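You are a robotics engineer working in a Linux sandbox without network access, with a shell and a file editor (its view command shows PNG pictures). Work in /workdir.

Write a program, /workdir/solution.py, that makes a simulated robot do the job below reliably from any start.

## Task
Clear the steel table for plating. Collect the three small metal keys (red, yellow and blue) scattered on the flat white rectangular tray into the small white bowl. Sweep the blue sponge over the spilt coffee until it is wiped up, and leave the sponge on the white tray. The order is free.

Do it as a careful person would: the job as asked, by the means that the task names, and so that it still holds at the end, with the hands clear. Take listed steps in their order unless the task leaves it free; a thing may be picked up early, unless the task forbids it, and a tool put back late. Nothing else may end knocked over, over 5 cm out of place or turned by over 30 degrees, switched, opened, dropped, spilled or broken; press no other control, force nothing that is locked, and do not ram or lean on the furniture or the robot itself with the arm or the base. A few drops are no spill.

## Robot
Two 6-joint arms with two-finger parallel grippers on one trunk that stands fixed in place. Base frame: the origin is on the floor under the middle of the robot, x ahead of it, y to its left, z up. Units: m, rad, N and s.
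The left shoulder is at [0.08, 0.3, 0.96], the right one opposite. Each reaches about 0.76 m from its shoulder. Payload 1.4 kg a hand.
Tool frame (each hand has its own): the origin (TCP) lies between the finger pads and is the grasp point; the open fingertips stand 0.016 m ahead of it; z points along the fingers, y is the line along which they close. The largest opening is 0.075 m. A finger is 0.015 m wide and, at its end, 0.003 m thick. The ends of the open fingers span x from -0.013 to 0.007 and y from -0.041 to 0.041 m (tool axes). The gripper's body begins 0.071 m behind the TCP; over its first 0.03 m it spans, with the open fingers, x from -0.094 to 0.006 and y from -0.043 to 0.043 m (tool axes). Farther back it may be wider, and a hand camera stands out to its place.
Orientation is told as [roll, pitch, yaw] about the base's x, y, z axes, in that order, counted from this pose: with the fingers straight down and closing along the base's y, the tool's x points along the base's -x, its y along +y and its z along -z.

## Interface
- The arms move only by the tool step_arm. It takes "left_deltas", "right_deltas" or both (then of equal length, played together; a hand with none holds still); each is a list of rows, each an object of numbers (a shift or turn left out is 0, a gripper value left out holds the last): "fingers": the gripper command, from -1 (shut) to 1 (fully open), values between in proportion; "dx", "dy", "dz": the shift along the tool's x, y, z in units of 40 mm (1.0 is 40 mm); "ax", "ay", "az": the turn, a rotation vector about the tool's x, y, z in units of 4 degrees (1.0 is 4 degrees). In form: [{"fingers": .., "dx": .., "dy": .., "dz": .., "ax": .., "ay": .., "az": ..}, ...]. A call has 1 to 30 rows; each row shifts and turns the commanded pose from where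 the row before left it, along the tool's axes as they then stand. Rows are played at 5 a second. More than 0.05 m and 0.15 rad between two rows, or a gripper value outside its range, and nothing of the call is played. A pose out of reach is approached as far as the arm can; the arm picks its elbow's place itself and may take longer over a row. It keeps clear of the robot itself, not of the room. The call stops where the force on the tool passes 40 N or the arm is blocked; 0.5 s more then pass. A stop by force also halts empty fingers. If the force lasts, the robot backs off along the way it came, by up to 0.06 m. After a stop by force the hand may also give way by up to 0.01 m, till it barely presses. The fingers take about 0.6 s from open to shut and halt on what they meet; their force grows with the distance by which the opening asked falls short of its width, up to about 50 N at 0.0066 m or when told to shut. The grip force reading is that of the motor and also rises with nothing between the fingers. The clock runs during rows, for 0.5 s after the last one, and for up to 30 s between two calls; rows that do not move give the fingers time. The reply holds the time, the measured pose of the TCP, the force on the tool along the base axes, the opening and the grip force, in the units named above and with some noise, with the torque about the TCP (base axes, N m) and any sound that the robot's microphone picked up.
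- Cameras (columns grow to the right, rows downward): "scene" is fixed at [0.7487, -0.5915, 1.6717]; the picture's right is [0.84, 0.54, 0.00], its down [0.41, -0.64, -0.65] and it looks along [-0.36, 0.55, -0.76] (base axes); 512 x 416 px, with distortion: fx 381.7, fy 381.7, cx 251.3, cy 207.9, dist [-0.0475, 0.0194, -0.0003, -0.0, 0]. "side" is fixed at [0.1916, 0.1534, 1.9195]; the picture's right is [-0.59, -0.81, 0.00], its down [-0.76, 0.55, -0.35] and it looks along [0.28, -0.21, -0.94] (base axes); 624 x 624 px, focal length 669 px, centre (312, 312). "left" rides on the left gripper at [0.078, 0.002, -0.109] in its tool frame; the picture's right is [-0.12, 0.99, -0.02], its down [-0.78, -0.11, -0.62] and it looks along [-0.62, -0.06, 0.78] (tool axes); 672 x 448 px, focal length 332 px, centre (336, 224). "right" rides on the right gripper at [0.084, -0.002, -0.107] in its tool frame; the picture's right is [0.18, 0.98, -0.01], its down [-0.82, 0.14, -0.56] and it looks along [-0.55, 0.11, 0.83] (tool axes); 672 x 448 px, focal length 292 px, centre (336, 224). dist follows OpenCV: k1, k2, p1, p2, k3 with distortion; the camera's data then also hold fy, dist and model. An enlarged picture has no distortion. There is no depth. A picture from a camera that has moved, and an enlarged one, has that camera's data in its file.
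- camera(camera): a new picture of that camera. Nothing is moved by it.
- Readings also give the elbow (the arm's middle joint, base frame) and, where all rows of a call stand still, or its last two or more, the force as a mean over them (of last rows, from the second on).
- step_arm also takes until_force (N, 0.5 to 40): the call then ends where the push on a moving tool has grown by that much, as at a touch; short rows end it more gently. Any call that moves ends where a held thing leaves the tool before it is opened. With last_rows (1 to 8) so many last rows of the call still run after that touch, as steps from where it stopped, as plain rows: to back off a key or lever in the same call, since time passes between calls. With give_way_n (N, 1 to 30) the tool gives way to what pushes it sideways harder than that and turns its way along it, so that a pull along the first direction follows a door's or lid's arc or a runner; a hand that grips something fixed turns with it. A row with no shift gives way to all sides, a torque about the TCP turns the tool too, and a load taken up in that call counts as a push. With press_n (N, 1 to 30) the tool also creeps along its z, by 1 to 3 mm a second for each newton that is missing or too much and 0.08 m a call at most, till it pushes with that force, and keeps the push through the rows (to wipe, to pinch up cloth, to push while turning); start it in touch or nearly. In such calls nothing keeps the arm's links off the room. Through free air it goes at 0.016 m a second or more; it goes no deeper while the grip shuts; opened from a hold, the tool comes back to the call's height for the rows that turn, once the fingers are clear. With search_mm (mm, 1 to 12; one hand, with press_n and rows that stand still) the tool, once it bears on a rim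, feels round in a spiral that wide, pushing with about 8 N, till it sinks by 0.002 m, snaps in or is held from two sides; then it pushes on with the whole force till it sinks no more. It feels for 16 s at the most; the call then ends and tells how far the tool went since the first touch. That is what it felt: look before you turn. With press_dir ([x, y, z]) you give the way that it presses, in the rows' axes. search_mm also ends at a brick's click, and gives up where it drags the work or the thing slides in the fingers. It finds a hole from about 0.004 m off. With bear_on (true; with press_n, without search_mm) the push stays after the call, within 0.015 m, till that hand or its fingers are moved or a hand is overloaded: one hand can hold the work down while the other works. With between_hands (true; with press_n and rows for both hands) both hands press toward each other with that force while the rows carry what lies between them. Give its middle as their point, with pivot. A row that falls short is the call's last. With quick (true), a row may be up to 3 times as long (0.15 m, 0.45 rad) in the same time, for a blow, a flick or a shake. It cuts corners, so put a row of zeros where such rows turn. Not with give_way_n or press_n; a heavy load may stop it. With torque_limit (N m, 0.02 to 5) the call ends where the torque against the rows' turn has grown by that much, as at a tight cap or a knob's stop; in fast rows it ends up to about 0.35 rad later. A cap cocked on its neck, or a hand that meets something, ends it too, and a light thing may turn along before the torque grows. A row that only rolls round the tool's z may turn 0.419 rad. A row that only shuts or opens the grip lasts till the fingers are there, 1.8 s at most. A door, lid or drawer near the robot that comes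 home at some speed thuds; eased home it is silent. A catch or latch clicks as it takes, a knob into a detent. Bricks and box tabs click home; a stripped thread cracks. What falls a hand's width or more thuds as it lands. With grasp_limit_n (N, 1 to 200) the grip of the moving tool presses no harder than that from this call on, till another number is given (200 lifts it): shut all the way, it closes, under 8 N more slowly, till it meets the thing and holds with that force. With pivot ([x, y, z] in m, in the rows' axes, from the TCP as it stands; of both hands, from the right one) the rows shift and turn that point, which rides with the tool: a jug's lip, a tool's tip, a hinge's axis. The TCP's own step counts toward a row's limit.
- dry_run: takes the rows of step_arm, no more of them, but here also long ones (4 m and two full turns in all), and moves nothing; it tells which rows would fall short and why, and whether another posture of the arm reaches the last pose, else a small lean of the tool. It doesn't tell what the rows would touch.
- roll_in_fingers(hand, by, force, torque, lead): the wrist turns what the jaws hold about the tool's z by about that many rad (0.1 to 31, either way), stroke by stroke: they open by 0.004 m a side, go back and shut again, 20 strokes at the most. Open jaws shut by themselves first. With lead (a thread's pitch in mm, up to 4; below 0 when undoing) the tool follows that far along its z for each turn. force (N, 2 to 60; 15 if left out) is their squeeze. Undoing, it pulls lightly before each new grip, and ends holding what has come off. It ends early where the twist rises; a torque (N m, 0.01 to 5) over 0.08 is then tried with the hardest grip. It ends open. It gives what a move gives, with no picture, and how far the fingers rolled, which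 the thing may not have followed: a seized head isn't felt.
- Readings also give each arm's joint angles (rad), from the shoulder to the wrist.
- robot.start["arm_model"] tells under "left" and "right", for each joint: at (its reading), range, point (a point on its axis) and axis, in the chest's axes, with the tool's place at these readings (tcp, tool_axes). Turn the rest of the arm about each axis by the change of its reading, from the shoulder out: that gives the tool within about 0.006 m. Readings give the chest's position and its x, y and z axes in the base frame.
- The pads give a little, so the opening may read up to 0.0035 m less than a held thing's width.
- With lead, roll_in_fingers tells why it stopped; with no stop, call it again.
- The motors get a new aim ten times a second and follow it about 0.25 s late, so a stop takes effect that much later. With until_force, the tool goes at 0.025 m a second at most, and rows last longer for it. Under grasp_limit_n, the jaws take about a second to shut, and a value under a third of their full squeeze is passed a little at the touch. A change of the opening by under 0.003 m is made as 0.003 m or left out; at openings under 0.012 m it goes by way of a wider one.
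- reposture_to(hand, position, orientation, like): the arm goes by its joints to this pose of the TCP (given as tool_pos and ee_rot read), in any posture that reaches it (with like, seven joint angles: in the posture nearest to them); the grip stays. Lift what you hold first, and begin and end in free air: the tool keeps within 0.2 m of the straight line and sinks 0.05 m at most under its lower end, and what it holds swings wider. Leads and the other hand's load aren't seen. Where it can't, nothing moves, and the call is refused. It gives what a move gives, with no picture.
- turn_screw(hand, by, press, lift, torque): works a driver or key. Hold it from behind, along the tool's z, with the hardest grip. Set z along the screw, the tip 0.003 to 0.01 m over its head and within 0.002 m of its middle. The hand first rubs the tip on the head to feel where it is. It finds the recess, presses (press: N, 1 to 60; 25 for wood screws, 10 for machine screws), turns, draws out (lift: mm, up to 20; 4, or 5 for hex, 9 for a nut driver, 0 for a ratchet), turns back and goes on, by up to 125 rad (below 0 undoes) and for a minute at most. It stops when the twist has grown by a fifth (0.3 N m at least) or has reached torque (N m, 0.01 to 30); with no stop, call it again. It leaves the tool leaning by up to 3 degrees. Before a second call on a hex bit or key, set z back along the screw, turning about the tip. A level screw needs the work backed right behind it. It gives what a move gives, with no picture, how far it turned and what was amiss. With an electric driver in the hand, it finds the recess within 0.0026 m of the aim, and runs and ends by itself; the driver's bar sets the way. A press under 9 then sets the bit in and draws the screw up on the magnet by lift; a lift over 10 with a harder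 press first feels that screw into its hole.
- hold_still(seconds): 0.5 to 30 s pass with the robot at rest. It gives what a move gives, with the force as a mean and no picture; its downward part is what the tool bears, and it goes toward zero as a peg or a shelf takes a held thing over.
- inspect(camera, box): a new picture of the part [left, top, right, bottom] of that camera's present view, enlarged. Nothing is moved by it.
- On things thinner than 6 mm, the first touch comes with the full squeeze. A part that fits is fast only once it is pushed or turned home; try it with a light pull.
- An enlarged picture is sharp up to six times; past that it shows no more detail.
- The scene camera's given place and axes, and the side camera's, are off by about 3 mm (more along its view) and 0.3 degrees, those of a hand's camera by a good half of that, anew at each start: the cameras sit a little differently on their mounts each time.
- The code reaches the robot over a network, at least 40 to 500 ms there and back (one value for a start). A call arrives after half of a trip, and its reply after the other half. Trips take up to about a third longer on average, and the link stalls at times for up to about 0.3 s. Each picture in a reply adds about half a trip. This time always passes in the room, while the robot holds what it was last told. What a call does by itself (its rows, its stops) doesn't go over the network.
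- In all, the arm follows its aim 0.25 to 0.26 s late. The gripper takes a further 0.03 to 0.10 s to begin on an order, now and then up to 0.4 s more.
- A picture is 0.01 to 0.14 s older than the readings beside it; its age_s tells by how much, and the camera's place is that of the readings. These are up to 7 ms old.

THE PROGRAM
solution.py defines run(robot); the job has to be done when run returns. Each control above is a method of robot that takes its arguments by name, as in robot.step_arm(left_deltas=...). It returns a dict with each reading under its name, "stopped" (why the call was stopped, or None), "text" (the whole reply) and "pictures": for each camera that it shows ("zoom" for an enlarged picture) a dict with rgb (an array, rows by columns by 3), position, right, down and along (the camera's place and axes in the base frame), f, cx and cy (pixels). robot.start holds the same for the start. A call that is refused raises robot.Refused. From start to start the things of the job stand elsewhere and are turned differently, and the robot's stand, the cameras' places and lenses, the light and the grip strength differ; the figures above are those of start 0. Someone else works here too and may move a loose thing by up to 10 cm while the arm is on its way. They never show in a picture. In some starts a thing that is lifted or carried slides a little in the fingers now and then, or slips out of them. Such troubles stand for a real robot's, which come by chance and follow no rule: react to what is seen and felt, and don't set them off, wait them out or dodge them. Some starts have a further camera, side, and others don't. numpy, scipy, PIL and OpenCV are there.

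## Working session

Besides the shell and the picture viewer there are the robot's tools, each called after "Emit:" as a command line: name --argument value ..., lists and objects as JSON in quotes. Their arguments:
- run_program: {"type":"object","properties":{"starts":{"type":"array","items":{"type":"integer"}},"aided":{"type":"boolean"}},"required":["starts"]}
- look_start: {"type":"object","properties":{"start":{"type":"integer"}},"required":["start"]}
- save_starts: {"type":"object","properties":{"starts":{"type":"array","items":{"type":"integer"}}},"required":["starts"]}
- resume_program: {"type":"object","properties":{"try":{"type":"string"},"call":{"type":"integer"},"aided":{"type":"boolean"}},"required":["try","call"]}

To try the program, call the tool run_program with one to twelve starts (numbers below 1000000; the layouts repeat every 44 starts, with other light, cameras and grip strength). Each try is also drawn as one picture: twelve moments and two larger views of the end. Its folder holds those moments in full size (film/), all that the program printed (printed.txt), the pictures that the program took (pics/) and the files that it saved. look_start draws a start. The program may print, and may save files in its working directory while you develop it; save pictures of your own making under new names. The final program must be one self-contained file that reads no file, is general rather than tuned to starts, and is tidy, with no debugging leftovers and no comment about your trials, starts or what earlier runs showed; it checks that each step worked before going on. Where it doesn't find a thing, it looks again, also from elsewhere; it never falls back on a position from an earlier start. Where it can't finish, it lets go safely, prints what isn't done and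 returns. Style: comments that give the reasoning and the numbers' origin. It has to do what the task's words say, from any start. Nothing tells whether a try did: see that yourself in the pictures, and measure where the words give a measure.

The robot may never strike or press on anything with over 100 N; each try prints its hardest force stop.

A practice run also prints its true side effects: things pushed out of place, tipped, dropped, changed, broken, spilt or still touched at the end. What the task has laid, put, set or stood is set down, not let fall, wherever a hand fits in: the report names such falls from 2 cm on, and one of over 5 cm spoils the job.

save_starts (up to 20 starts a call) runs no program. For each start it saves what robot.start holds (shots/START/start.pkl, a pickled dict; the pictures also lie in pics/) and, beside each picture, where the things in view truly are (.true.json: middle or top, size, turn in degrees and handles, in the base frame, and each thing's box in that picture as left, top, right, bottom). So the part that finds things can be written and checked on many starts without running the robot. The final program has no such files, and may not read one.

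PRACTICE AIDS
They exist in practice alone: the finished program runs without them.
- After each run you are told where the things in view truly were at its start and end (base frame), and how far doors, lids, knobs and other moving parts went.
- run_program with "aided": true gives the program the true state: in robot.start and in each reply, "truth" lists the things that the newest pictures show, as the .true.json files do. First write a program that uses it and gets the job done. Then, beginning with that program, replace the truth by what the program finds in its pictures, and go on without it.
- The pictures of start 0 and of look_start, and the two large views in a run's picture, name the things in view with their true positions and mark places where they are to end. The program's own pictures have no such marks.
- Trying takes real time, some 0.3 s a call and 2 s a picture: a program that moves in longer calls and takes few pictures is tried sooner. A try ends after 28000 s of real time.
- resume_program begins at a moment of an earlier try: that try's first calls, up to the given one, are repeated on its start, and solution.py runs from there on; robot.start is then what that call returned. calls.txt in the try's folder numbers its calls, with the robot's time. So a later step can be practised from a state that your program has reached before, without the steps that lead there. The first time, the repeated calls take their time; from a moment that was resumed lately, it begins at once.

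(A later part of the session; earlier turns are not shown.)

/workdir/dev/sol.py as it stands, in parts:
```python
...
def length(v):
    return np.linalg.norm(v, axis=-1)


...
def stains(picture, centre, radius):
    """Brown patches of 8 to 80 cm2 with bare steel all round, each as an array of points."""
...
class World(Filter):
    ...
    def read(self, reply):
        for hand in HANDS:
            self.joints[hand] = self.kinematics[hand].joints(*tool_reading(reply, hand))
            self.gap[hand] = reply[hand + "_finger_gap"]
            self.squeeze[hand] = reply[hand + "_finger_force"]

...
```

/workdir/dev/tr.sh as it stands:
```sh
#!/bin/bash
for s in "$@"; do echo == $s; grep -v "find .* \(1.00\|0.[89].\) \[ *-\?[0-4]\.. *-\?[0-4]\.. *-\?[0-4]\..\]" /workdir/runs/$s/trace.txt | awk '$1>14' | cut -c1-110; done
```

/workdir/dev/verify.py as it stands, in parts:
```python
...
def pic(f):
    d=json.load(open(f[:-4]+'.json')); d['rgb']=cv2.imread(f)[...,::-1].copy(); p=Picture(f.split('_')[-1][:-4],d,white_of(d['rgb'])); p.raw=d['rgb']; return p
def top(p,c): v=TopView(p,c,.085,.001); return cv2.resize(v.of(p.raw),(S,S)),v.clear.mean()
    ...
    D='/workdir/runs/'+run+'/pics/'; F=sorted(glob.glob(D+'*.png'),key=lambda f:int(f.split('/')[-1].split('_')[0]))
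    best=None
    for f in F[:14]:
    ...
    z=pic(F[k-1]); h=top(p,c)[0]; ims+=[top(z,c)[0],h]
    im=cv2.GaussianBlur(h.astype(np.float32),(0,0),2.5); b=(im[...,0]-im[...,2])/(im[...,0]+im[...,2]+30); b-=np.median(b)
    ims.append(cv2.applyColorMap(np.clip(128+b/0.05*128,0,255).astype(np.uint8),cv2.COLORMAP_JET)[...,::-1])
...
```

View /workdir/view/z.png

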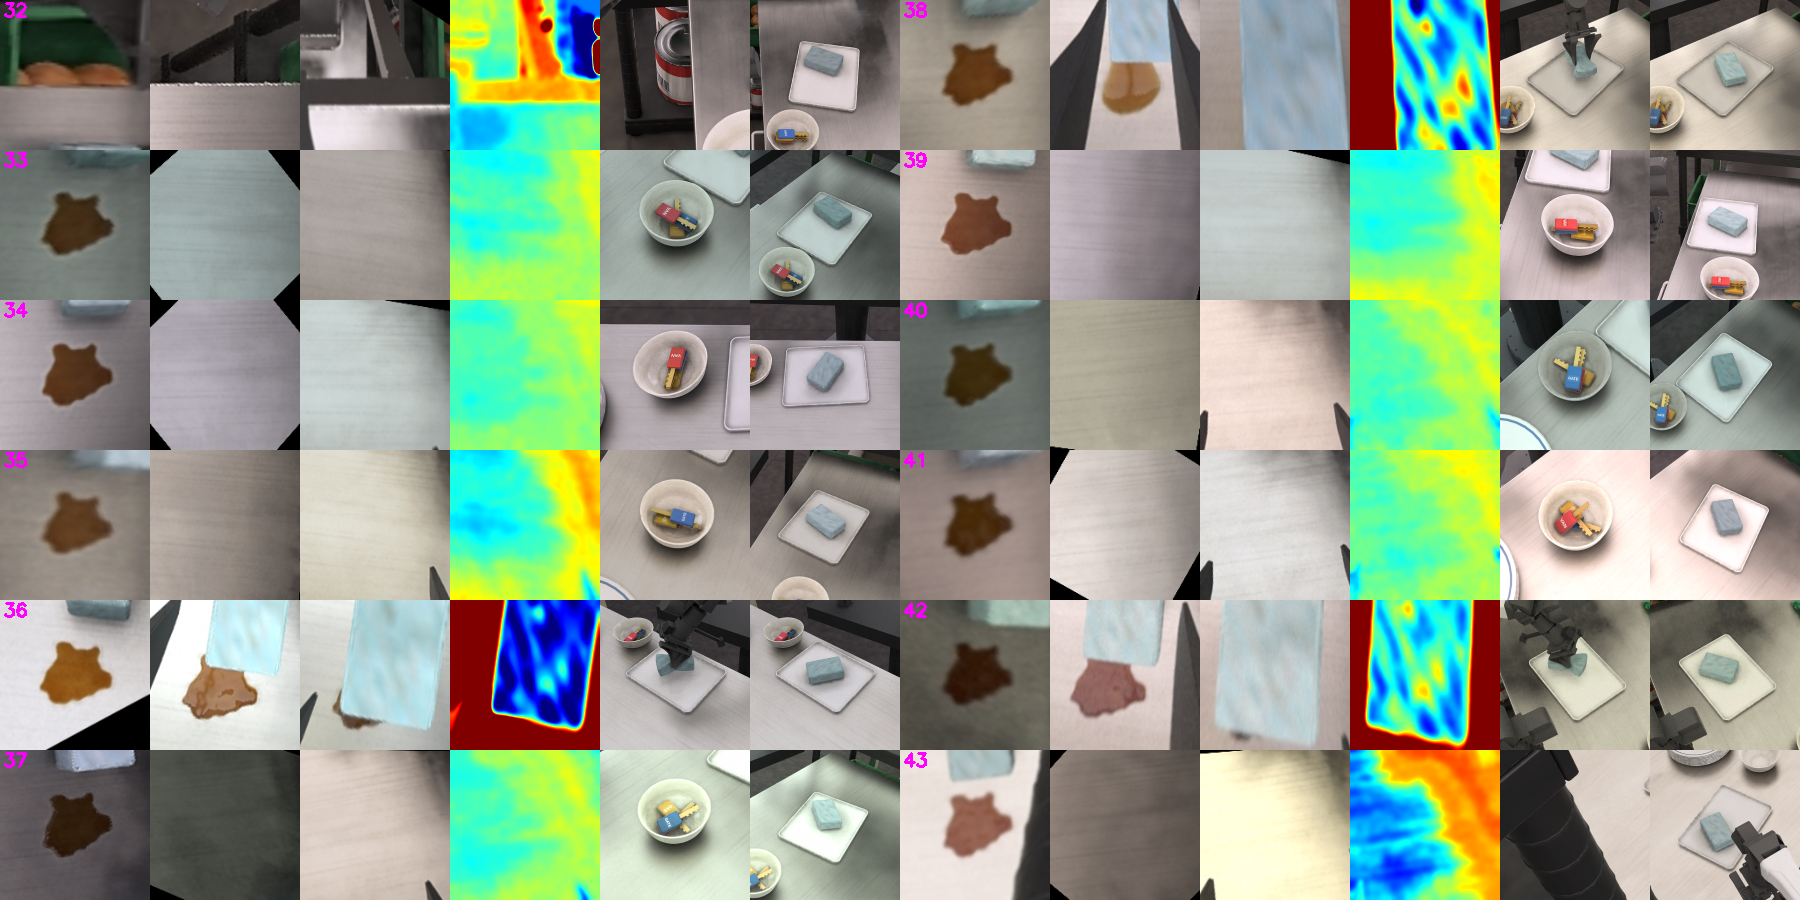

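```bash
cd /workdir && ls runs/019_start36 runs/019_start36/film; ls runs/019_start36/pics | grep png | tr '\n' ' '; echo; ls runs/019_start32/pics | grep png | tr '\n' ' '; tail -22 runs/019_start36/calls.txt | cut -c1-140
```

```text
runs/019_start36:
calls.txt
film
film.png
pics
printed.txt
solution.py

runs/019_start36/film:
00_0s.png
01_15s.png
02_41s.png
03_57s.png
04_79s.png
05_106s.png
06_128s.png
07_163s.png
08_204s.png
09_244s.png
10_286s.png
11_317s.png
000_left.png 000_right.png 000_scene.png 000_side.png 003_scene.png 004_zoom.png 006_scene.png 007_zoom.png 008_zoom.png 009_zoom.png 011_scene.png 012_zoom.png 013_scene.png 014_zoom.png 015_zoom.png 016_zoom.png 019_zoom.png 020_right.png 023_right.png 033_right.png 041_right.png 044_zoom.png 045_right.png 048_right.png 058_right.png 064_right.png 067_zoom.png 068_right.png 070_right.png 080_right.png 086_right.png 089_zoom.png 090_zoom.png 092_zoom.png 093_left.png 095_left.png 098_zoom.png 099_left.png 101_left.png 135_left.png 136_zoom.png 143_left.png 145_zoom.png 146_zoom.png 148_zoom.png 149_zoom.png 151_left.png 153_zoom.png 154_zoom.png 155_zoom.png 156_scene.png 157_zoom.png 158_zoom.png 159_zoom.png 160_zoom.png 161_side.png 162_zoom.png 163_zoom.png 164_left.png 165_right.png 168_scene.png 169_zoom.png 170_zoom.png 171_zoom.png 172_zoom.png 173_side.png 174_zoom.png 175_zoom.png 176_left.png 180_scene.png 181_side.png 182_zoom.png 183_zoom.png 184_right.png 186_zoom.png 187_zoom.png 
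000_left.png 000_right.png 000_scene.png 000_side.png 004_scene.png 005_zoom.png 007_scene.png 008_zoom.png 009_zoom.png 010_zoom.png 012_scene.png 013_zoom.png 014_scene.png 015_zoom.png 016_zoom.png 017_zoom.png 020_zoom.png 021_right.png 023_right.png 033_right.png 034_zoom.png 040_right.png 043_zoom.png 044_right.png 047_right.png 056_right.png 062_right.png 065_zoom.png 066_right.png 068_right.png 076_right.png 082_right.png 085_zoom.png 086_zoom.png 088_zoom.png 089_left.png 092_left.png 094_zoom.png 095_left.png 098_left.png 133_left.png 134_zoom.png 142_left.png 145_zoom.png 146_zoom.png 147_zoom.png 148_zoom.png 150_left.png 152_zoom.png 153_zoom.png 154_zoom.png 155_scene.png 156_zoom.png 157_zoom.png 158_zoom.png 159_zoom.png 160_side.png 161_left.png 162_right.png 165_scene.png 166_zoom.png 167_zoom.png 168_zoom.png 169_zoom.png 170_side.png 171_left.png 175_scene.png 176_zoom.png 177_zoom.png 178_zoom.png 179_side.png 180_right.png 182_zoom.png 183_zoom.png 137 277.6 s camera
138 279.2 s camera
139 286.2 s step_arm
140 286.4 s camera
141 288.0 s inspect
142 289.1 s inspect
143 290.3 s inspect
144 291.4 s inspect
145 292.6 s camera
146 294.1 s inspect
147 295.2 s inspect
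148 296.6 s camera
149 300.9 s step_arm
150 305.1 s step_arm
151 305.3 s camera
152 306.9 s camera
153 308.4 s inspect
154 309.5 s inspect
155 310.9 s camera
156 316.5 s step_arm
157 316.7 s inspect
158 317.1 s inspect
```

```bash
cd /workdir/dev && python - <<'EOF'
s=open('verify.py').read()
a=s.index("    best=None"); b=s.index("    im=cv2.GaussianBlur(h")
s=s[:a]+'''    first=[pic(f) for f in F[:18] if 'left' not in f and 'right' not in f]; c=None
    for k in range(len(F)-1,18,-1):
        if ('left' in F[k] or 'right' in F[k]) and 'zoom' in F[k-1]:
            for j in (k-1,k-2):
                if 'zoom' not in F[j] or c is not None: continue
                z=pic(F[j]); hh,ww=z.clear.shape; d=z.R@np.r_[(np.array([ww,hh])/2-z.centre)/z.f,1]; at=z.p+d*(.88-z.p[2])/d[2]
                for q in first[::-1]:
                    st=[x for x in stains(q,at,.09) if length(x.mean(0)-at)<.035 and len(x)>400]
                    if st: c=st[0].mean(0); ims=[top(q,c)[0],top(z,at)[0]]; break
            if c is not None: break
    if c is None: print(run,'no coffee check found'); continue
    p=pic(F[k]); h=top(p,c)[0]; ims.append(h)
'''+s[b:]
open('verify.py','w').write(s)
EOF
PYTHONPATH=.:$PYTHONPATH python verify.py 019_start32 019_start36 019_start38 019_start42 2>&1 | tail -3
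```

```text
(no output)
```

View /workdir/view/z.png

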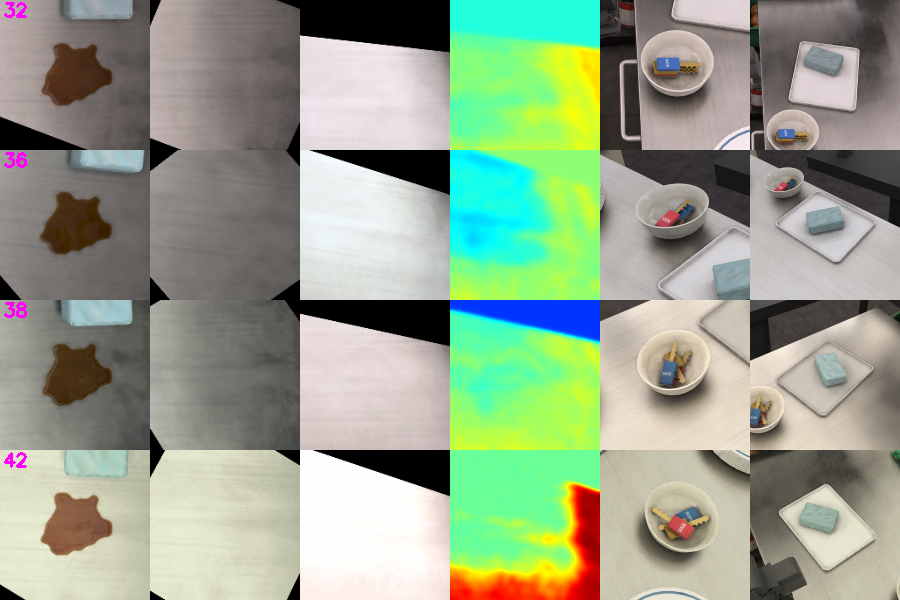

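Emit:
run_program --starts '[131,175,43,226,87,281,244,338]' --aided true

```text
start 131: the program ran to its end; ended at 306 s after 165 calls; force stops 0; side effects: none; picture: runs/028_start131/film.png
truly, at the start (base frame, m): van key middle [0.694, -0.033, 0.887], turned 12.0 degrees; soup bowl middle [0.797, -0.209, 0.906], turned 121.0 degrees; gas key middle [0.623, -0.013, 0.887], turned 35.0 degrees; gate key middle [0.639, 0.074, 0.887], turned -148.0 degrees; blue sponge middle [0.501, 0.295, 0.896]; flat white tray middle [0.675, 0.043, 0.884], turned 17.0 degrees; plating table left drawer middle [0.617, -0.225, 0.74], slid to 0.0 (shut 0.0, open 0.4); dinner plate middle [0.717, -0.522, 0.887], turned -27.0 degrees; dinner plate middle [0.717, -0.522, 0.893], turned -27.0 degrees; dinner plate middle [0.717, -0.522, 0.9], turned -27.0 degrees; dinner plate middle [0.717, -0.522, 0.906], turned -27.0 degrees; dinner plate middle [0.717, -0.522, 0.913], turned -27.0 degrees; dinner plate middle [0.717, -0.522, 0.919], turned -27.0 degrees; onion middle [0.34, 0.583, 0.543], turned -127.0 degrees
truly, at the end (base frame, m): van key middle [0.792, -0.209, 0.913], turned -1.0 degrees; soup bowl middle [0.797, -0.209, 0.906], turned 121.0 degrees; gas key middle [0.79, -0.201, 0.896], turned 12.0 degrees; gate key middle [0.81, -0.22, 0.902], turned -71.0 degrees; blue sponge middle [0.667, 0.079, 0.9]; flat white tray middle [0.679, 0.044, 0.884], turned 17.0 degrees; plating table left drawer middle [0.617, -0.225, 0.74], slid to 0.0 (shut 0.0, open 0.4)
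truly, parts that move: plating table left drawer slides from 0 (shut) to 400 (open) mm: 0 at the start, 0 to 0 on the way, 0 at the end
Done.

start 175: the program ran to its end; ended at 354 s after 186 calls; force stops 0; side effects: none; picture: runs/028_start175/film.png
truly, at the start (base frame, m): van key middle [0.694, -0.033, 0.892], turned 12.0 degrees; soup bowl middle [0.797, -0.209, 0.912], turned 121.0 degrees; gas key middle [0.623, -0.013, 0.892], turned 35.0 degrees; gate key middle [0.639, 0.074, 0.892], turned -148.0 degrees; blue sponge middle [0.501, 0.295, 0.901]; flat white tray middle [0.675, 0.043, 0.889], turned 17.0 degrees; plating table left drawer middle [0.617, -0.225, 0.745], slid to 0.0 (shut 0.0, open 0.4); dinner plate middle [0.717, -0.522, 0.892], turned -27.0 degrees; dinner plate middle [0.717, -0.522, 0.899], turned -27.0 degrees; dinner plate middle [0.717, -0.522, 0.905], turned -27.0 degrees; dinner plate middle [0.717, -0.522, 0.912], turned -27.0 degrees; dinner plate middle [0.717, -0.522, 0.918], turned -27.0 degrees; dinner plate middle [0.717, -0.522, 0.925], turned -27.0 degrees; onion middle [0.34, 0.583, 0.548], turned -127.0 degrees
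truly, at the end (base frame, m): van key middle [0.783, -0.216, 0.916], turned 42.0 degrees; soup bowl middle [0.798, -0.209, 0.912], turned 120.0 degrees; gas key middle [0.798, -0.202, 0.9], turned 4.0 degrees; gate key middle [0.8, -0.191, 0.911], turned -59.0 degrees; blue sponge middle [0.658, 0.077, 0.905]; flat white tray middle [0.679, 0.045, 0.889], turned 17.0 degrees; plating table left drawer middle [0.617, -0.225, 0.745], slid to 0.0 (shut 0.0, open 0.4)
truly, parts that move: plating table left drawer slides from 0 (shut) to 400 (open) mm: 0 at the start, 0 to 0 on the way, 0 at the end
Done.

start 43: the program ran to its end; ended at 389 s after 208 calls; force stops 0; side effects: none; picture: runs/028_start43/film.png
truly, at the start (base frame, m): van key middle [0.632, 0.061, 0.894], turned 12.0 degrees; soup bowl middle [0.736, -0.116, 0.914], turned 121.0 degrees; gas key middle [0.561, 0.08, 0.894], turned 35.0 degrees; gate key middle [0.577, 0.167, 0.894], turned -148.0 degrees; blue sponge middle [0.439, 0.388, 0.903]; flat white tray middle [0.614, 0.136, 0.891], turned 17.0 degrees; plating table left drawer middle [0.556, -0.132, 0.747], slid to 0.0 (shut 0.0, open 0.4); dinner plate middle [0.655, -0.429, 0.894], turned -27.0 degrees; dinner plate middle [0.655, -0.429, 0.901], turned -27.0 degrees; dinner plate middle [0.655, -0.429, 0.907], turned -27.0 degrees; dinner plate middle [0.655, -0.429, 0.914], turned -27.0 degrees; dinner plate middle [0.655, -0.429, 0.92], turned -27.0 degrees; dinner plate middle [0.655, -0.429, 0.927], turned -27.0 degrees
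truly, at the end (base frame, m): van key middle [0.74, -0.118, 0.919], turned 17.0 degrees; soup bowl middle [0.736, -0.116, 0.914], turned 121.0 degrees; gas key middle [0.735, -0.108, 0.902], turned 5.0 degrees; gate key middle [0.747, -0.12, 0.909], turned -70.0 degrees; blue sponge middle [0.596, 0.183, 0.907]; flat white tray middle [0.619, 0.138, 0.891], turned 17.0 degrees; dinner plate middle [0.655, -0.429, 0.927], turned -27.0 degrees; dinner plate middle [0.655, -0.429, 0.92], turned -27.0 degrees; dinner plate middle [0.655, -0.429, 0.914], turned -27.0 degrees; dinner plate middle [0.655, -0.429, 0.907], turned -27.0 degrees; dinner plate middle [0.655, -0.429, 0.901], turned -27.0 degrees; dinner plate middle [0.655, -0.429, 0.894], turned -27.0 degrees; plating table left drawer middle [0.556, -0.132, 0.747], slid to 0.0 (shut 0.0, open 0.4)
truly, parts that move: plating table left drawer slides from 0 (shut) to 400 (open) mm: 0 at the start, 0 to 0 on the way, 0 at the end
Done.

start 226: the program ran to its end; ended at 369 s after 173 calls; force stops 0; side effects: none; picture: runs/028_start226/film.png
truly, at the start (base frame, m): van key middle [0.643, -0.042, 0.894], turned 25.0 degrees; soup bowl middle [0.723, -0.205, 0.913], turned -77.0 degrees; gas key middle [0.697, -0.049, 0.894], turned 7.0 degrees; gate key middle [0.658, 0.052, 0.894], turned -135.0 degrees; blue sponge middle [0.493, 0.304, 0.903]; flat white tray middle [0.689, 0.018, 0.891], turned 14.0 degrees; dinner plate middle [0.558, -0.468, 0.894], turned -80.0 degrees; dinner plate middle [0.558, -0.468, 0.9], turned -80.0 degrees; dinner plate middle [0.558, -0.468, 0.907], turned -80.0 degrees; dinner plate middle [0.558, -0.468, 0.913], turned -80.0 degrees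; dinner plate middle [0.558, -0.468, 0.92], turned -80.0 degrees; dinner plate middle [0.558, -0.468, 0.926], turned -80.0 degrees; plating table left drawer middle [0.572, -0.222, 0.747], slid to 0.0 (shut 0.0, open 0.4)
truly, at the end (base frame, m): van key middle [0.724, -0.197, 0.901], turned 15.0 degrees; soup bowl middle [0.725, -0.204, 0.913], turned -77.0 degrees; gas key middle [0.73, -0.201, 0.91], turned 6.0 degrees; gate key middle [0.739, -0.204, 0.918], turned -80.0 degrees; blue sponge middle [0.663, 0.065, 0.907]; flat white tray middle [0.696, 0.021, 0.891], turned 15.0 degrees; dinner plate middle [0.558, -0.468, 0.926], turned -80.0 degrees; dinner plate middle [0.558, -0.468, 0.92], turned -80.0 degrees; dinner plate middle [0.558, -0.468, 0.913], turned -80.0 degrees; dinner plate middle [0.558, -0.468, 0.907], turned -80.0 degrees; dinner plate middle [0.558, -0.468, 0.9], turned -80.0 degrees; dinner plate middle [0.558, -0.468, 0.894], turned -80.0 degrees; plating table left drawer middle [0.572, -0.222, 0.747], slid to 0.0 (shut 0.0, open 0.4)
truly, parts that move: plating table left drawer slides from 0 (shut) to 400 (open) mm: 0 at the start, 0 to 0 on the way, 0 at the end
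Done.

start 87: the program ran to its end; ended at 310 s after 152 calls; force stops 0; side effects: none; picture: runs/028_start87/film.png
truly, at the start (base frame, m): van key middle [0.467, -0.513, 0.879], turned -33.0 degrees; soup bowl middle [0.416, -0.712, 0.898], turned 76.0 degrees; gas key middle [0.431, -0.45, 0.879], turned -10.0 degrees; gate key middle [0.504, -0.399, 0.879], turned 167.0 degrees; blue sponge middle [0.563, -0.146, 0.888]; flat white tray middle [0.508, -0.447, 0.876], turned -28.0 degrees; plating table left drawer middle [0.277, -0.596, 0.732], slid to 0.0 (shut 0.0, open 0.4)
truly, at the end (base frame, m): van key middle [0.421, -0.714, 0.903], turned -140.0 degrees; soup bowl middle [0.423, -0.716, 0.898], turned 73.0 degrees; gas key middle [0.427, -0.718, 0.886], turned 42.0 degrees; gate key middle [0.426, -0.716, 0.895], turned 42.0 degrees; blue sponge middle [0.509, -0.446, 0.892]; flat white tray middle [0.51, -0.449, 0.876], turned -29.0 degrees; plating table left drawer middle [0.277, -0.596, 0.732], slid to 0.0 (shut 0.0, open 0.4)
truly, parts that move: plating table left drawer slides from 0 (shut) to 400 (open) mm: 0 at the start, 0 to 0 on the way, 0 at the end
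Done.

start 281: the program ran to its end; ended at 295 s after 158 calls; force stops 0; side effects: none; picture: runs/028_start281/film.png
truly, at the start (base frame, m): van key middle [0.612, -0.107, 0.896], turned -22.0 degrees; soup bowl middle [0.569, -0.26, 0.915], turned -100.0 degrees; gas key middle [0.62, -0.01, 0.896], turned -165.0 degrees; gate key middle [0.548, -0.083, 0.896], turned 170.0 degrees; blue sponge middle [0.643, 0.324, 0.905]; flat white tray middle [0.612, -0.037, 0.893], turned -4.0 degrees; plating table left drawer middle [0.654, -0.209, 0.749], slid to 0.0 (shut 0.0, open 0.4); dinner plate middle [0.607, -0.532, 0.896], turned -83.0 degrees; dinner plate middle [0.607, -0.532, 0.902], turned -83.0 degrees; dinner plate middle [0.607, -0.532, 0.909], turned -83.0 degrees; dinner plate middle [0.607, -0.532, 0.915], turned -83.0 degrees; dinner plate middle [0.607, -0.532, 0.922], turned -83.0 degrees; dinner plate middle [0.607, -0.532, 0.928], turned -83.0 degrees; plating table right drawer middle [0.537, -0.701, 0.749], slid to 0.0771 (shut 0.0, open 0.4)
truly, at the end (base frame, m): van key middle [0.573, -0.26, 0.913], turned -85.0 degrees; soup bowl middle [0.569, -0.259, 0.915], turned -101.0 degrees; gas key middle [0.567, -0.258, 0.922], turned -86.0 degrees; gate key middle [0.562, -0.259, 0.903], turned 95.0 degrees; blue sponge middle [0.62, -0.04, 0.909]; flat white tray middle [0.616, -0.04, 0.893], turned -4.0 degrees; dinner plate middle [0.607, -0.532, 0.928], turned -83.0 degrees; dinner plate middle [0.607, -0.532, 0.922], turned -83.0 degrees; dinner plate middle [0.607, -0.532, 0.915], turned -83.0 degrees; dinner plate middle [0.607, -0.532, 0.909], turned -83.0 degrees; dinner plate middle [0.607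, -0.532, 0.902], turned -83.0 degrees; dinner plate middle [0.607, -0.532, 0.896], turned -83.0 degrees
truly, parts that move: plating table left drawer slides from 0 (shut) to 400 (open) mm: 0 at the start, 0 to 0 on the way, 0 at the end; plating table right drawer slides from 0 (shut) to 400 (open) mm: 77.1 at the start, 77.1 to 77.1 on the way, 77.1 at the end
Done.

start 244: the program ran to its end; ended at 345 s after 155 calls; force stops 0; side effects: none; picture: runs/028_start244/film.png
truly, at the start (base frame, m): van key middle [0.635, -0.051, 0.888], turned 158.0 degrees; soup bowl middle [0.669, -0.312, 0.907], turned -91.0 degrees; gas key middle [0.624, -0.145, 0.888], turned -16.0 degrees; gate key middle [0.584, -0.097, 0.888], turned 174.0 degrees; blue sponge middle [0.594, 0.204, 0.897]; flat white tray middle [0.643, -0.064, 0.885], turned -9.0 degrees; spoon middle [0.502, -0.313, 0.71], turned -98.0 degrees; plating table left drawer middle [0.532, -0.322, 0.741], slid to 0.0588 (shut 0.0, open 0.4); spoon middle [0.553, -0.317, 0.71], turned -97.0 degrees; dinner plate middle [0.599, -0.575, 0.888], turned -142.0 degrees; dinner plate middle [0.599, -0.575, 0.894], turned -142.0 degrees; dinner plate middle [0.599, -0.575, 0.901], turned -142.0 degrees; dinner plate middle [0.599, -0.575, 0.907], turned -142.0 degrees; dinner plate middle [0.599, -0.575, 0.914], turned -142.0 degrees; dinner plate middle [0.599, -0.575, 0.92], turned -142.0 degrees; onion middle [0.488, 0.533, 0.544], turned -144.0 degrees
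truly, at the end (base frame, m): van key middle [0.67, -0.313, 0.903], turned 152.0 degrees; soup bowl middle [0.669, -0.312, 0.907], turned -91.0 degrees; gas key middle [0.664, -0.312, 0.92], turned -87.0 degrees; gate key middle [0.667, -0.319, 0.895], turned 151.0 degrees; blue sponge middle [0.643, -0.022, 0.901]; flat white tray middle [0.648, -0.065, 0.885], turned -9.0 degrees; spoon middle [0.455, -0.308, 0.71], turned -95.0 degrees; plating table left drawer middle [0.532, -0.322, 0.741], slid to 0.0588 (shut 0.0, open 0.4); spoon middle [0.502, -0.313, 0.71], turned -98.0 degrees; spoon middle [0.553, -0.317, 0.71], turned -97.0 degrees; dinner plate middle [0.599, -0.575, 0.92], turned -142.0 degrees; dinner plate middle [0.599, -0.575, 0.914], turned -142.0 degrees; dinner plate middle [0.599, -0.575, 0.907], turned -142.0 degrees; dinner plate middle [0.599, -0.575, 0.901], turned -142.0 degrees; dinner plate middle [0.599, -0.575, 0.894], turned -142.0 degrees; dinner plate middle [0.599, -0.575, 0.888], turned -142.0 degrees
truly, parts that move: plating table left drawer slides from 0 (shut) to 400 (open) mm: 58.8 at the start, 58.8 to 58.8 on the way, 58.8 at the end
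Done.

start 338: the program ran to its end; ended at 283 s after 145 calls; force stops 0; side effects: none; picture: runs/028_start338/film.png
truly, at the start (base frame, m): van key middle [0.554, -0.06, 0.88], turned 65.0 degrees; soup bowl middle [0.5, -0.319, 0.9], turned 173.0 degrees; gas key middle [0.536, -0.172, 0.88], turned -6.0 degrees; gate key middle [0.491, -0.14, 0.88], turned -37.0 degrees; blue sponge middle [0.571, 0.29, 0.889]; flat white tray middle [0.548, -0.097, 0.877], turned -4.0 degrees; spoon middle [0.467, -0.231, 0.702], turned -91.0 degrees; spoon middle [0.515, -0.232, 0.702], turned -94.0 degrees; plating table left drawer middle [0.545, -0.239, 0.733], slid to 0.0584 (shut 0.0, open 0.4); spoon middle [0.566, -0.233, 0.702], turned -93.0 degrees; dinner plate middle [0.581, -0.531, 0.887], turned -62.0 degrees; dinner plate middle [0.581, -0.531, 0.893], turned -62.0 degrees; dinner plate middle [0.581, -0.531, 0.88], turned -62.0 degrees; dinner plate middle [0.581, -0.531, 0.9], turned -62.0 degrees; dinner plate middle [0.581, -0.531, 0.906], turned -62.0 degrees; dinner plate middle [0.581, -0.531, 0.912], turned -62.0 degrees
truly, at the end (base frame, m): van key middle [0.498, -0.321, 0.905], turned 83.0 degrees; soup bowl middle [0.5, -0.319, 0.9], turned 173.0 degrees; gas key middle [0.502, -0.323, 0.896], turned -95.0 degrees; gate key middle [0.508, -0.321, 0.887], turned -96.0 degrees; blue sponge middle [0.555, -0.099, 0.893]; flat white tray middle [0.55, -0.097, 0.877], turned -4.0 degrees; spoon middle [0.467, -0.231, 0.702], turned -91.0 degrees; dinner plate middle [0.581, -0.531, 0.912], turned -62.0 degrees; plating table left drawer middle [0.545, -0.239, 0.733], slid to 0.0584 (shut 0.0, open 0.4); dinner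 plate middle [0.581, -0.531, 0.906], turned -62.0 degrees; spoon middle [0.515, -0.232, 0.702], turned -94.0 degrees; dinner plate middle [0.581, -0.531, 0.9], turned -62.0 degrees; dinner plate middle [0.581, -0.531, 0.893], turned -62.0 degrees; dinner plate middle [0.581, -0.531, 0.887], turned -62.0 degrees; dinner plate middle [0.581, -0.531, 0.88], turned -62.0 degrees
truly, parts that move: plating table left drawer slides from 0 (shut) to 400 (open) mm: 58.4 at the start, 58.4 to 58.4 on the way, 58.4 at the end
Done.
```

```bash
cd /workdir/dev && ls ../runs/028_start87; PYTHONPATH=.:$PYTHONPATH python verify.py $(ls ../runs | grep '^028') 2>&1 | tail -3; ./tr.sh 028_start87 | head -70
```

```text
calls.txt
film
film.png
log.pkl
pics
printed.txt
solution.py
trace.txt
== 028_start87
17    find right yellow key 0.98 [  6.0 -16.0   2.0]
19    find right blue key -- 
19    find right tray 0.62 [-0.6 -0.0 -0.0]
21   settled r r 0.400 tilt 15 lag [-0.4  0.3 -0.3] low 21.6 gap 42.1 F 0
21 approach right yellow key cost 0.8 ('yellow key', 0) 0.042
22   touch -0.1 r r 0.401 tilt 15 lag [0.1 0.1 2.9] low 3.8 gap 41.9 F 0
23   set_gap r r 0.402 tilt 15 lag [ 1.6 -0.6  0.5] low 4.2 gap 26.8 F 55
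24 put_in_bowl cpu 20
26    find right bowl 0.74 [ 12.6 -14.6   1.5]
26    put bowl [ 426.1 -723.0  874.9] MOVED 19
31   settled r r 0.576 tilt 30 lag [-0.1  1.4 -4.0] low 11.5 gap 26.8 F 55
32   set_gap r r 0.576 tilt 30 lag [ 1.0 -0.1 -0.6] low 10.7 gap 39.0 F 0
32    put yellow key [ 444.9 -740.5  897.1] 
34    find right bowl 0.83 [11.6 -7.4  0.3]
34    put bowl [ 438.4 -729.2  873.7] MOVED 14
34   in_bowl yellow key right True
39    find right red key -- 
39    find right tray 0.69 [ 0.0  1.5 -0.2]
40   settled r r 0.452 tilt 19 lag [-0.5  0.5 -2.0] low 19.4 gap 42.1 F 0
40 approach right blue key cost 1.1 ('blue key', 0) 0.042
41   touch 0.4 r r 0.454 tilt 19 lag [1.3 0.0 3.4] low 4.0 gap 42.1 F 0
42   set_gap r r 0.453 tilt 20 lag [-0.3  1.3 -0.1] low 3.7 gap 26.8 F 55
43 put_in_bowl cpu 24
45    find right bowl 0.79 [-3.7 -0.6  0.9]
47   settled r r 0.578 tilt 34 lag [-0.1  3.4 -2.8] low 19.9 gap 26.8 F 55
48   set_gap r r 0.578 tilt 34 lag [-0.4  0.4  0.5] low 20.4 gap 38.7 F 0
48    put blue key [ 446.0 -742.0  907.0] 
50    find right bowl 0.81 [-6.6  6.1  0.6]
50   in_bowl blue key right True
57   settled r r 0.455 tilt 17 lag [-1.1 -0.6 -2.0] low 19.8 gap 41.9 F 0
57 approach right red key cost 1.1 ('red key', 0) 0.042
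58   touch 1.2 r r 0.457 tilt 18 lag [ 0.2 -1.7  4.2] low 5.0 gap 41.9 F 0
59   set_gap r r 0.456 tilt 17 lag [-0.7  0.4 -0.0] low 4.0 gap 26.8 F 55
60 put_in_bowl cpu 25
62    find right bowl 0.90 [-7.5  5.7  1.1]
64   settled r r 0.534 tilt 25 lag [ 0.6  1.3 -3.9] low 28.1 gap 26.8 F 54
65   set_gap r r 0.533 tilt 24 lag [0.2 0.7 1.0] low 29.1 gap 38.2 F 0
65    put red key [ 413.9 -710.3  907.0] 
67   in_bowl red key right True
70    put tray [ 508.3 -446.5  875.1] MOVED 3
75 coffee [ 647.2 -235.7  874.9] 70.32000000000001
82   settled r r 0.524 tilt 40 lag [-0.9  0.1 -3.5] low 39.0 gap 74.9 F 0
82 approach right sponge cost 1.0 None 0.075
83   settled r r 0.525 tilt 40 lag [ 0.1  1.0 -0.2] low 8.5 gap 74.9 F 0
88   set_gap r r 0.526 tilt 40 lag [0.5 1.4 5.4] low 4.5 gap 39.8 F 9
89 scrub cpu 26
110 set_on_tray cpu 26
112    find right tray -- 
116   touch 2.1 r r 0.474 tilt 42 lag [ 3.1 -1.3 11.6] low 4.2 gap 39.8 F 10
117   set_gap r r 0.473 tilt 42 lag [-0.3  0.1 -0.7] low 3.4 gap 74.9 F 0
117    put sponge [ 511.7 -447.6  880.8] 
119    put sponge [ 510.3 -445.8  879.3] 
126 coffee_left 0.0
126 review cpu 28
126 locate_keys cpu 28
128    find scene bowl 1.00 [-4.2  9.8  0.2]
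128    put bowl [ 420.5 -712.6  875.9] MOVED 11
130   in_bowl red key scene True
130   in_bowl yellow key scene False
130   in_bowl yellow key side False
132    put yellow key [ 413.1 -700.3  875.4] 
133    find side yellow key -- 
133    put yellow key [ 459.6 -760.3  875.4] 
134    find side yellow key -- 
139    put yellow key [ 413.1 -700.3  875.4] 
140    find side yellow key -- 
140    put yellow key [ 459.6 -760.3  875.4] 
141    find side yellow key -- 
146    put yellow key [ 411.6 -698.8  875.4] 
```

View /workdir/view/z.png

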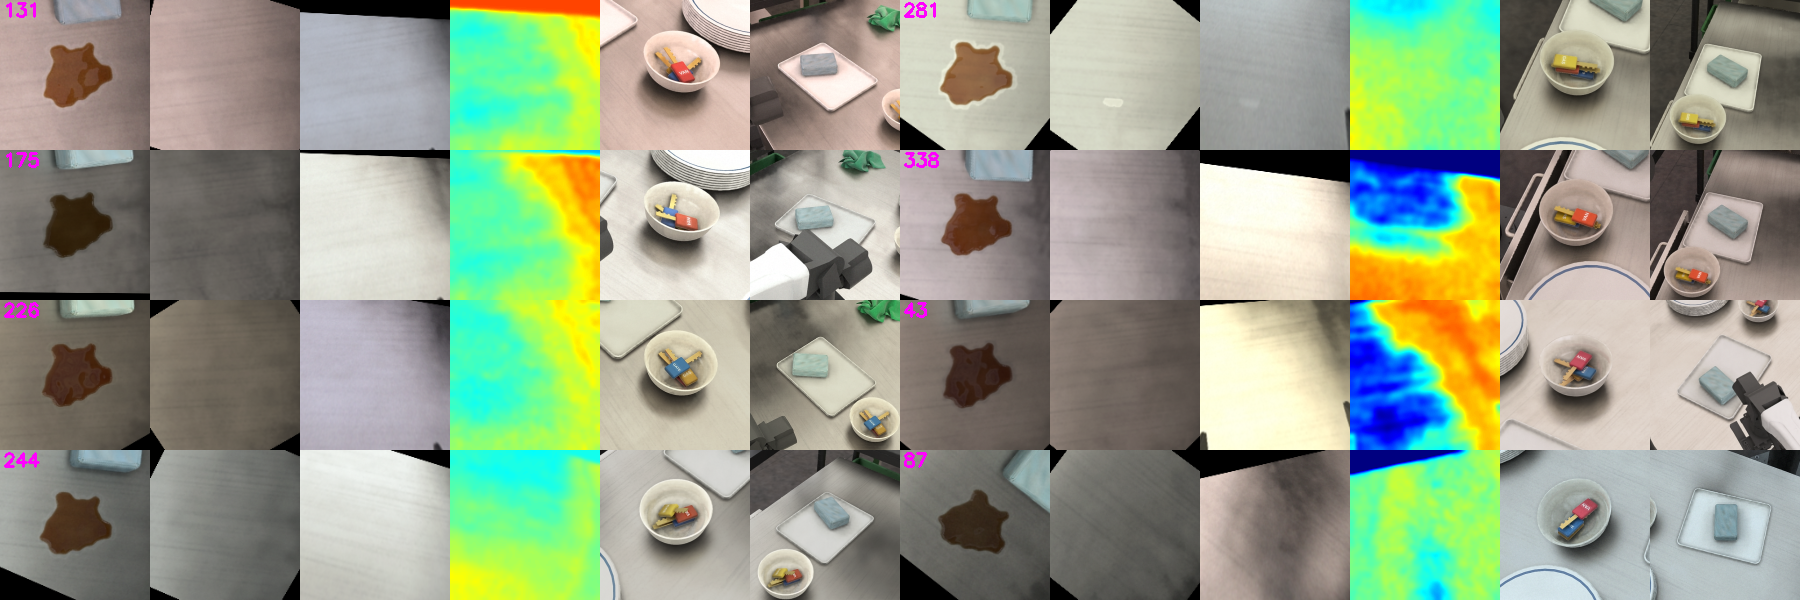

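```bash
cd /workdir/dev && cat lg.py replay.py; grep -n "coffee\|scrub\|set_on_tray" ../runs/028_start281/trace.txt
```

```text
from t1 import *
import glob
def log(run):
    L=pickle.load(open(glob.glob(f'/workdir/runs/{run}/log.pkl')[0],'rb'))
    return L
def rgb(r,c=None):
    d=r['pictures'][c] if c else list(r['pictures'].values())[0]
    return cv2.imdecode(d['rgb'],1)
if __name__=='__main__':
    # lg.py cols width run:idx,idx ...
    cols,W=int(sys.argv[1]),int(sys.argv[2]); ims=[]
    for a in sys.argv[3:]:
        run,_,ix=a.partition(':'); L=log(run); have=[i for i,e in enumerate(L) if i and e[2]['pictures']]
        sel=[]
        for t in (ix or '0-9999').split(','):
            lo,_,hi=t.partition('-'); sel+=[i for i in have if int(lo)<=i<=int(hi or lo)]
        for i in sel:
            im=cv2.resize(rgb(L[i][2]),(W,W*3//4),interpolation=cv2.INTER_AREA); cv2.putText(im,'%s:%d'%(run.split('start')[1],i),(3,14),0,.5,(255,0,255),1); ims.append(im)
    mosaic(ims,cols,'z'); print(len(ims))
# replays a log into the current program as long as the kinds of calls agree
from lg import *
import sol, traceback
exec(open('trace.py').read().split('def run')[0]); _time=time
class End(Exception): pass
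class Rep:
    class Refused(Exception): pass
    def __init__(s,L,lo,hi): s.L=L; s.i=0; s.lo=lo; s.hi=hi; s.start=s.get()
    def get(s):
        r=dict(s.L[s.i][2]); r['pictures']={c:dict(d,rgb=cv2.imdecode(d['rgb'],1)) for c,d in r['pictures'].items()}; return r
    def say(s,*a):
        if s.i>=s.lo: print(s.i,*a)
    def __getattr__(s,n):
        def call(**k):
            s.i+=1
            if s.i>s.hi or s.i>=len(s.L) or s.L[s.i][0]!=n or s.L[s.i][1].get('camera')!=k.get('camera'): raise End(s.i,n)
            return s.get()
        return call
def replay(run,lo,hi):
    R=Rep(log(run),lo,hi); instrument(R); J=Job(R)
    try: J.do()
    except End as e: print('end',e)
    return J
if __name__=='__main__': replay(sys.argv[1],int(sys.argv[2]),int(sys.argv[3]))
83:64 set_on_tray cpu 28
113:100 coffee [764.6 296.9 888.3] 58.160000000000004
121:114 scrub cpu 32
122:135 set_on_tray cpu 33
133:152 coffee_left 0.0
```

```bash
cd /workdir/dev && export PYTHONPATH=.:$PYTHONPATH; python lg.py 3 600 028_start281:10-14,99-101,148-152
```

```text
10
```

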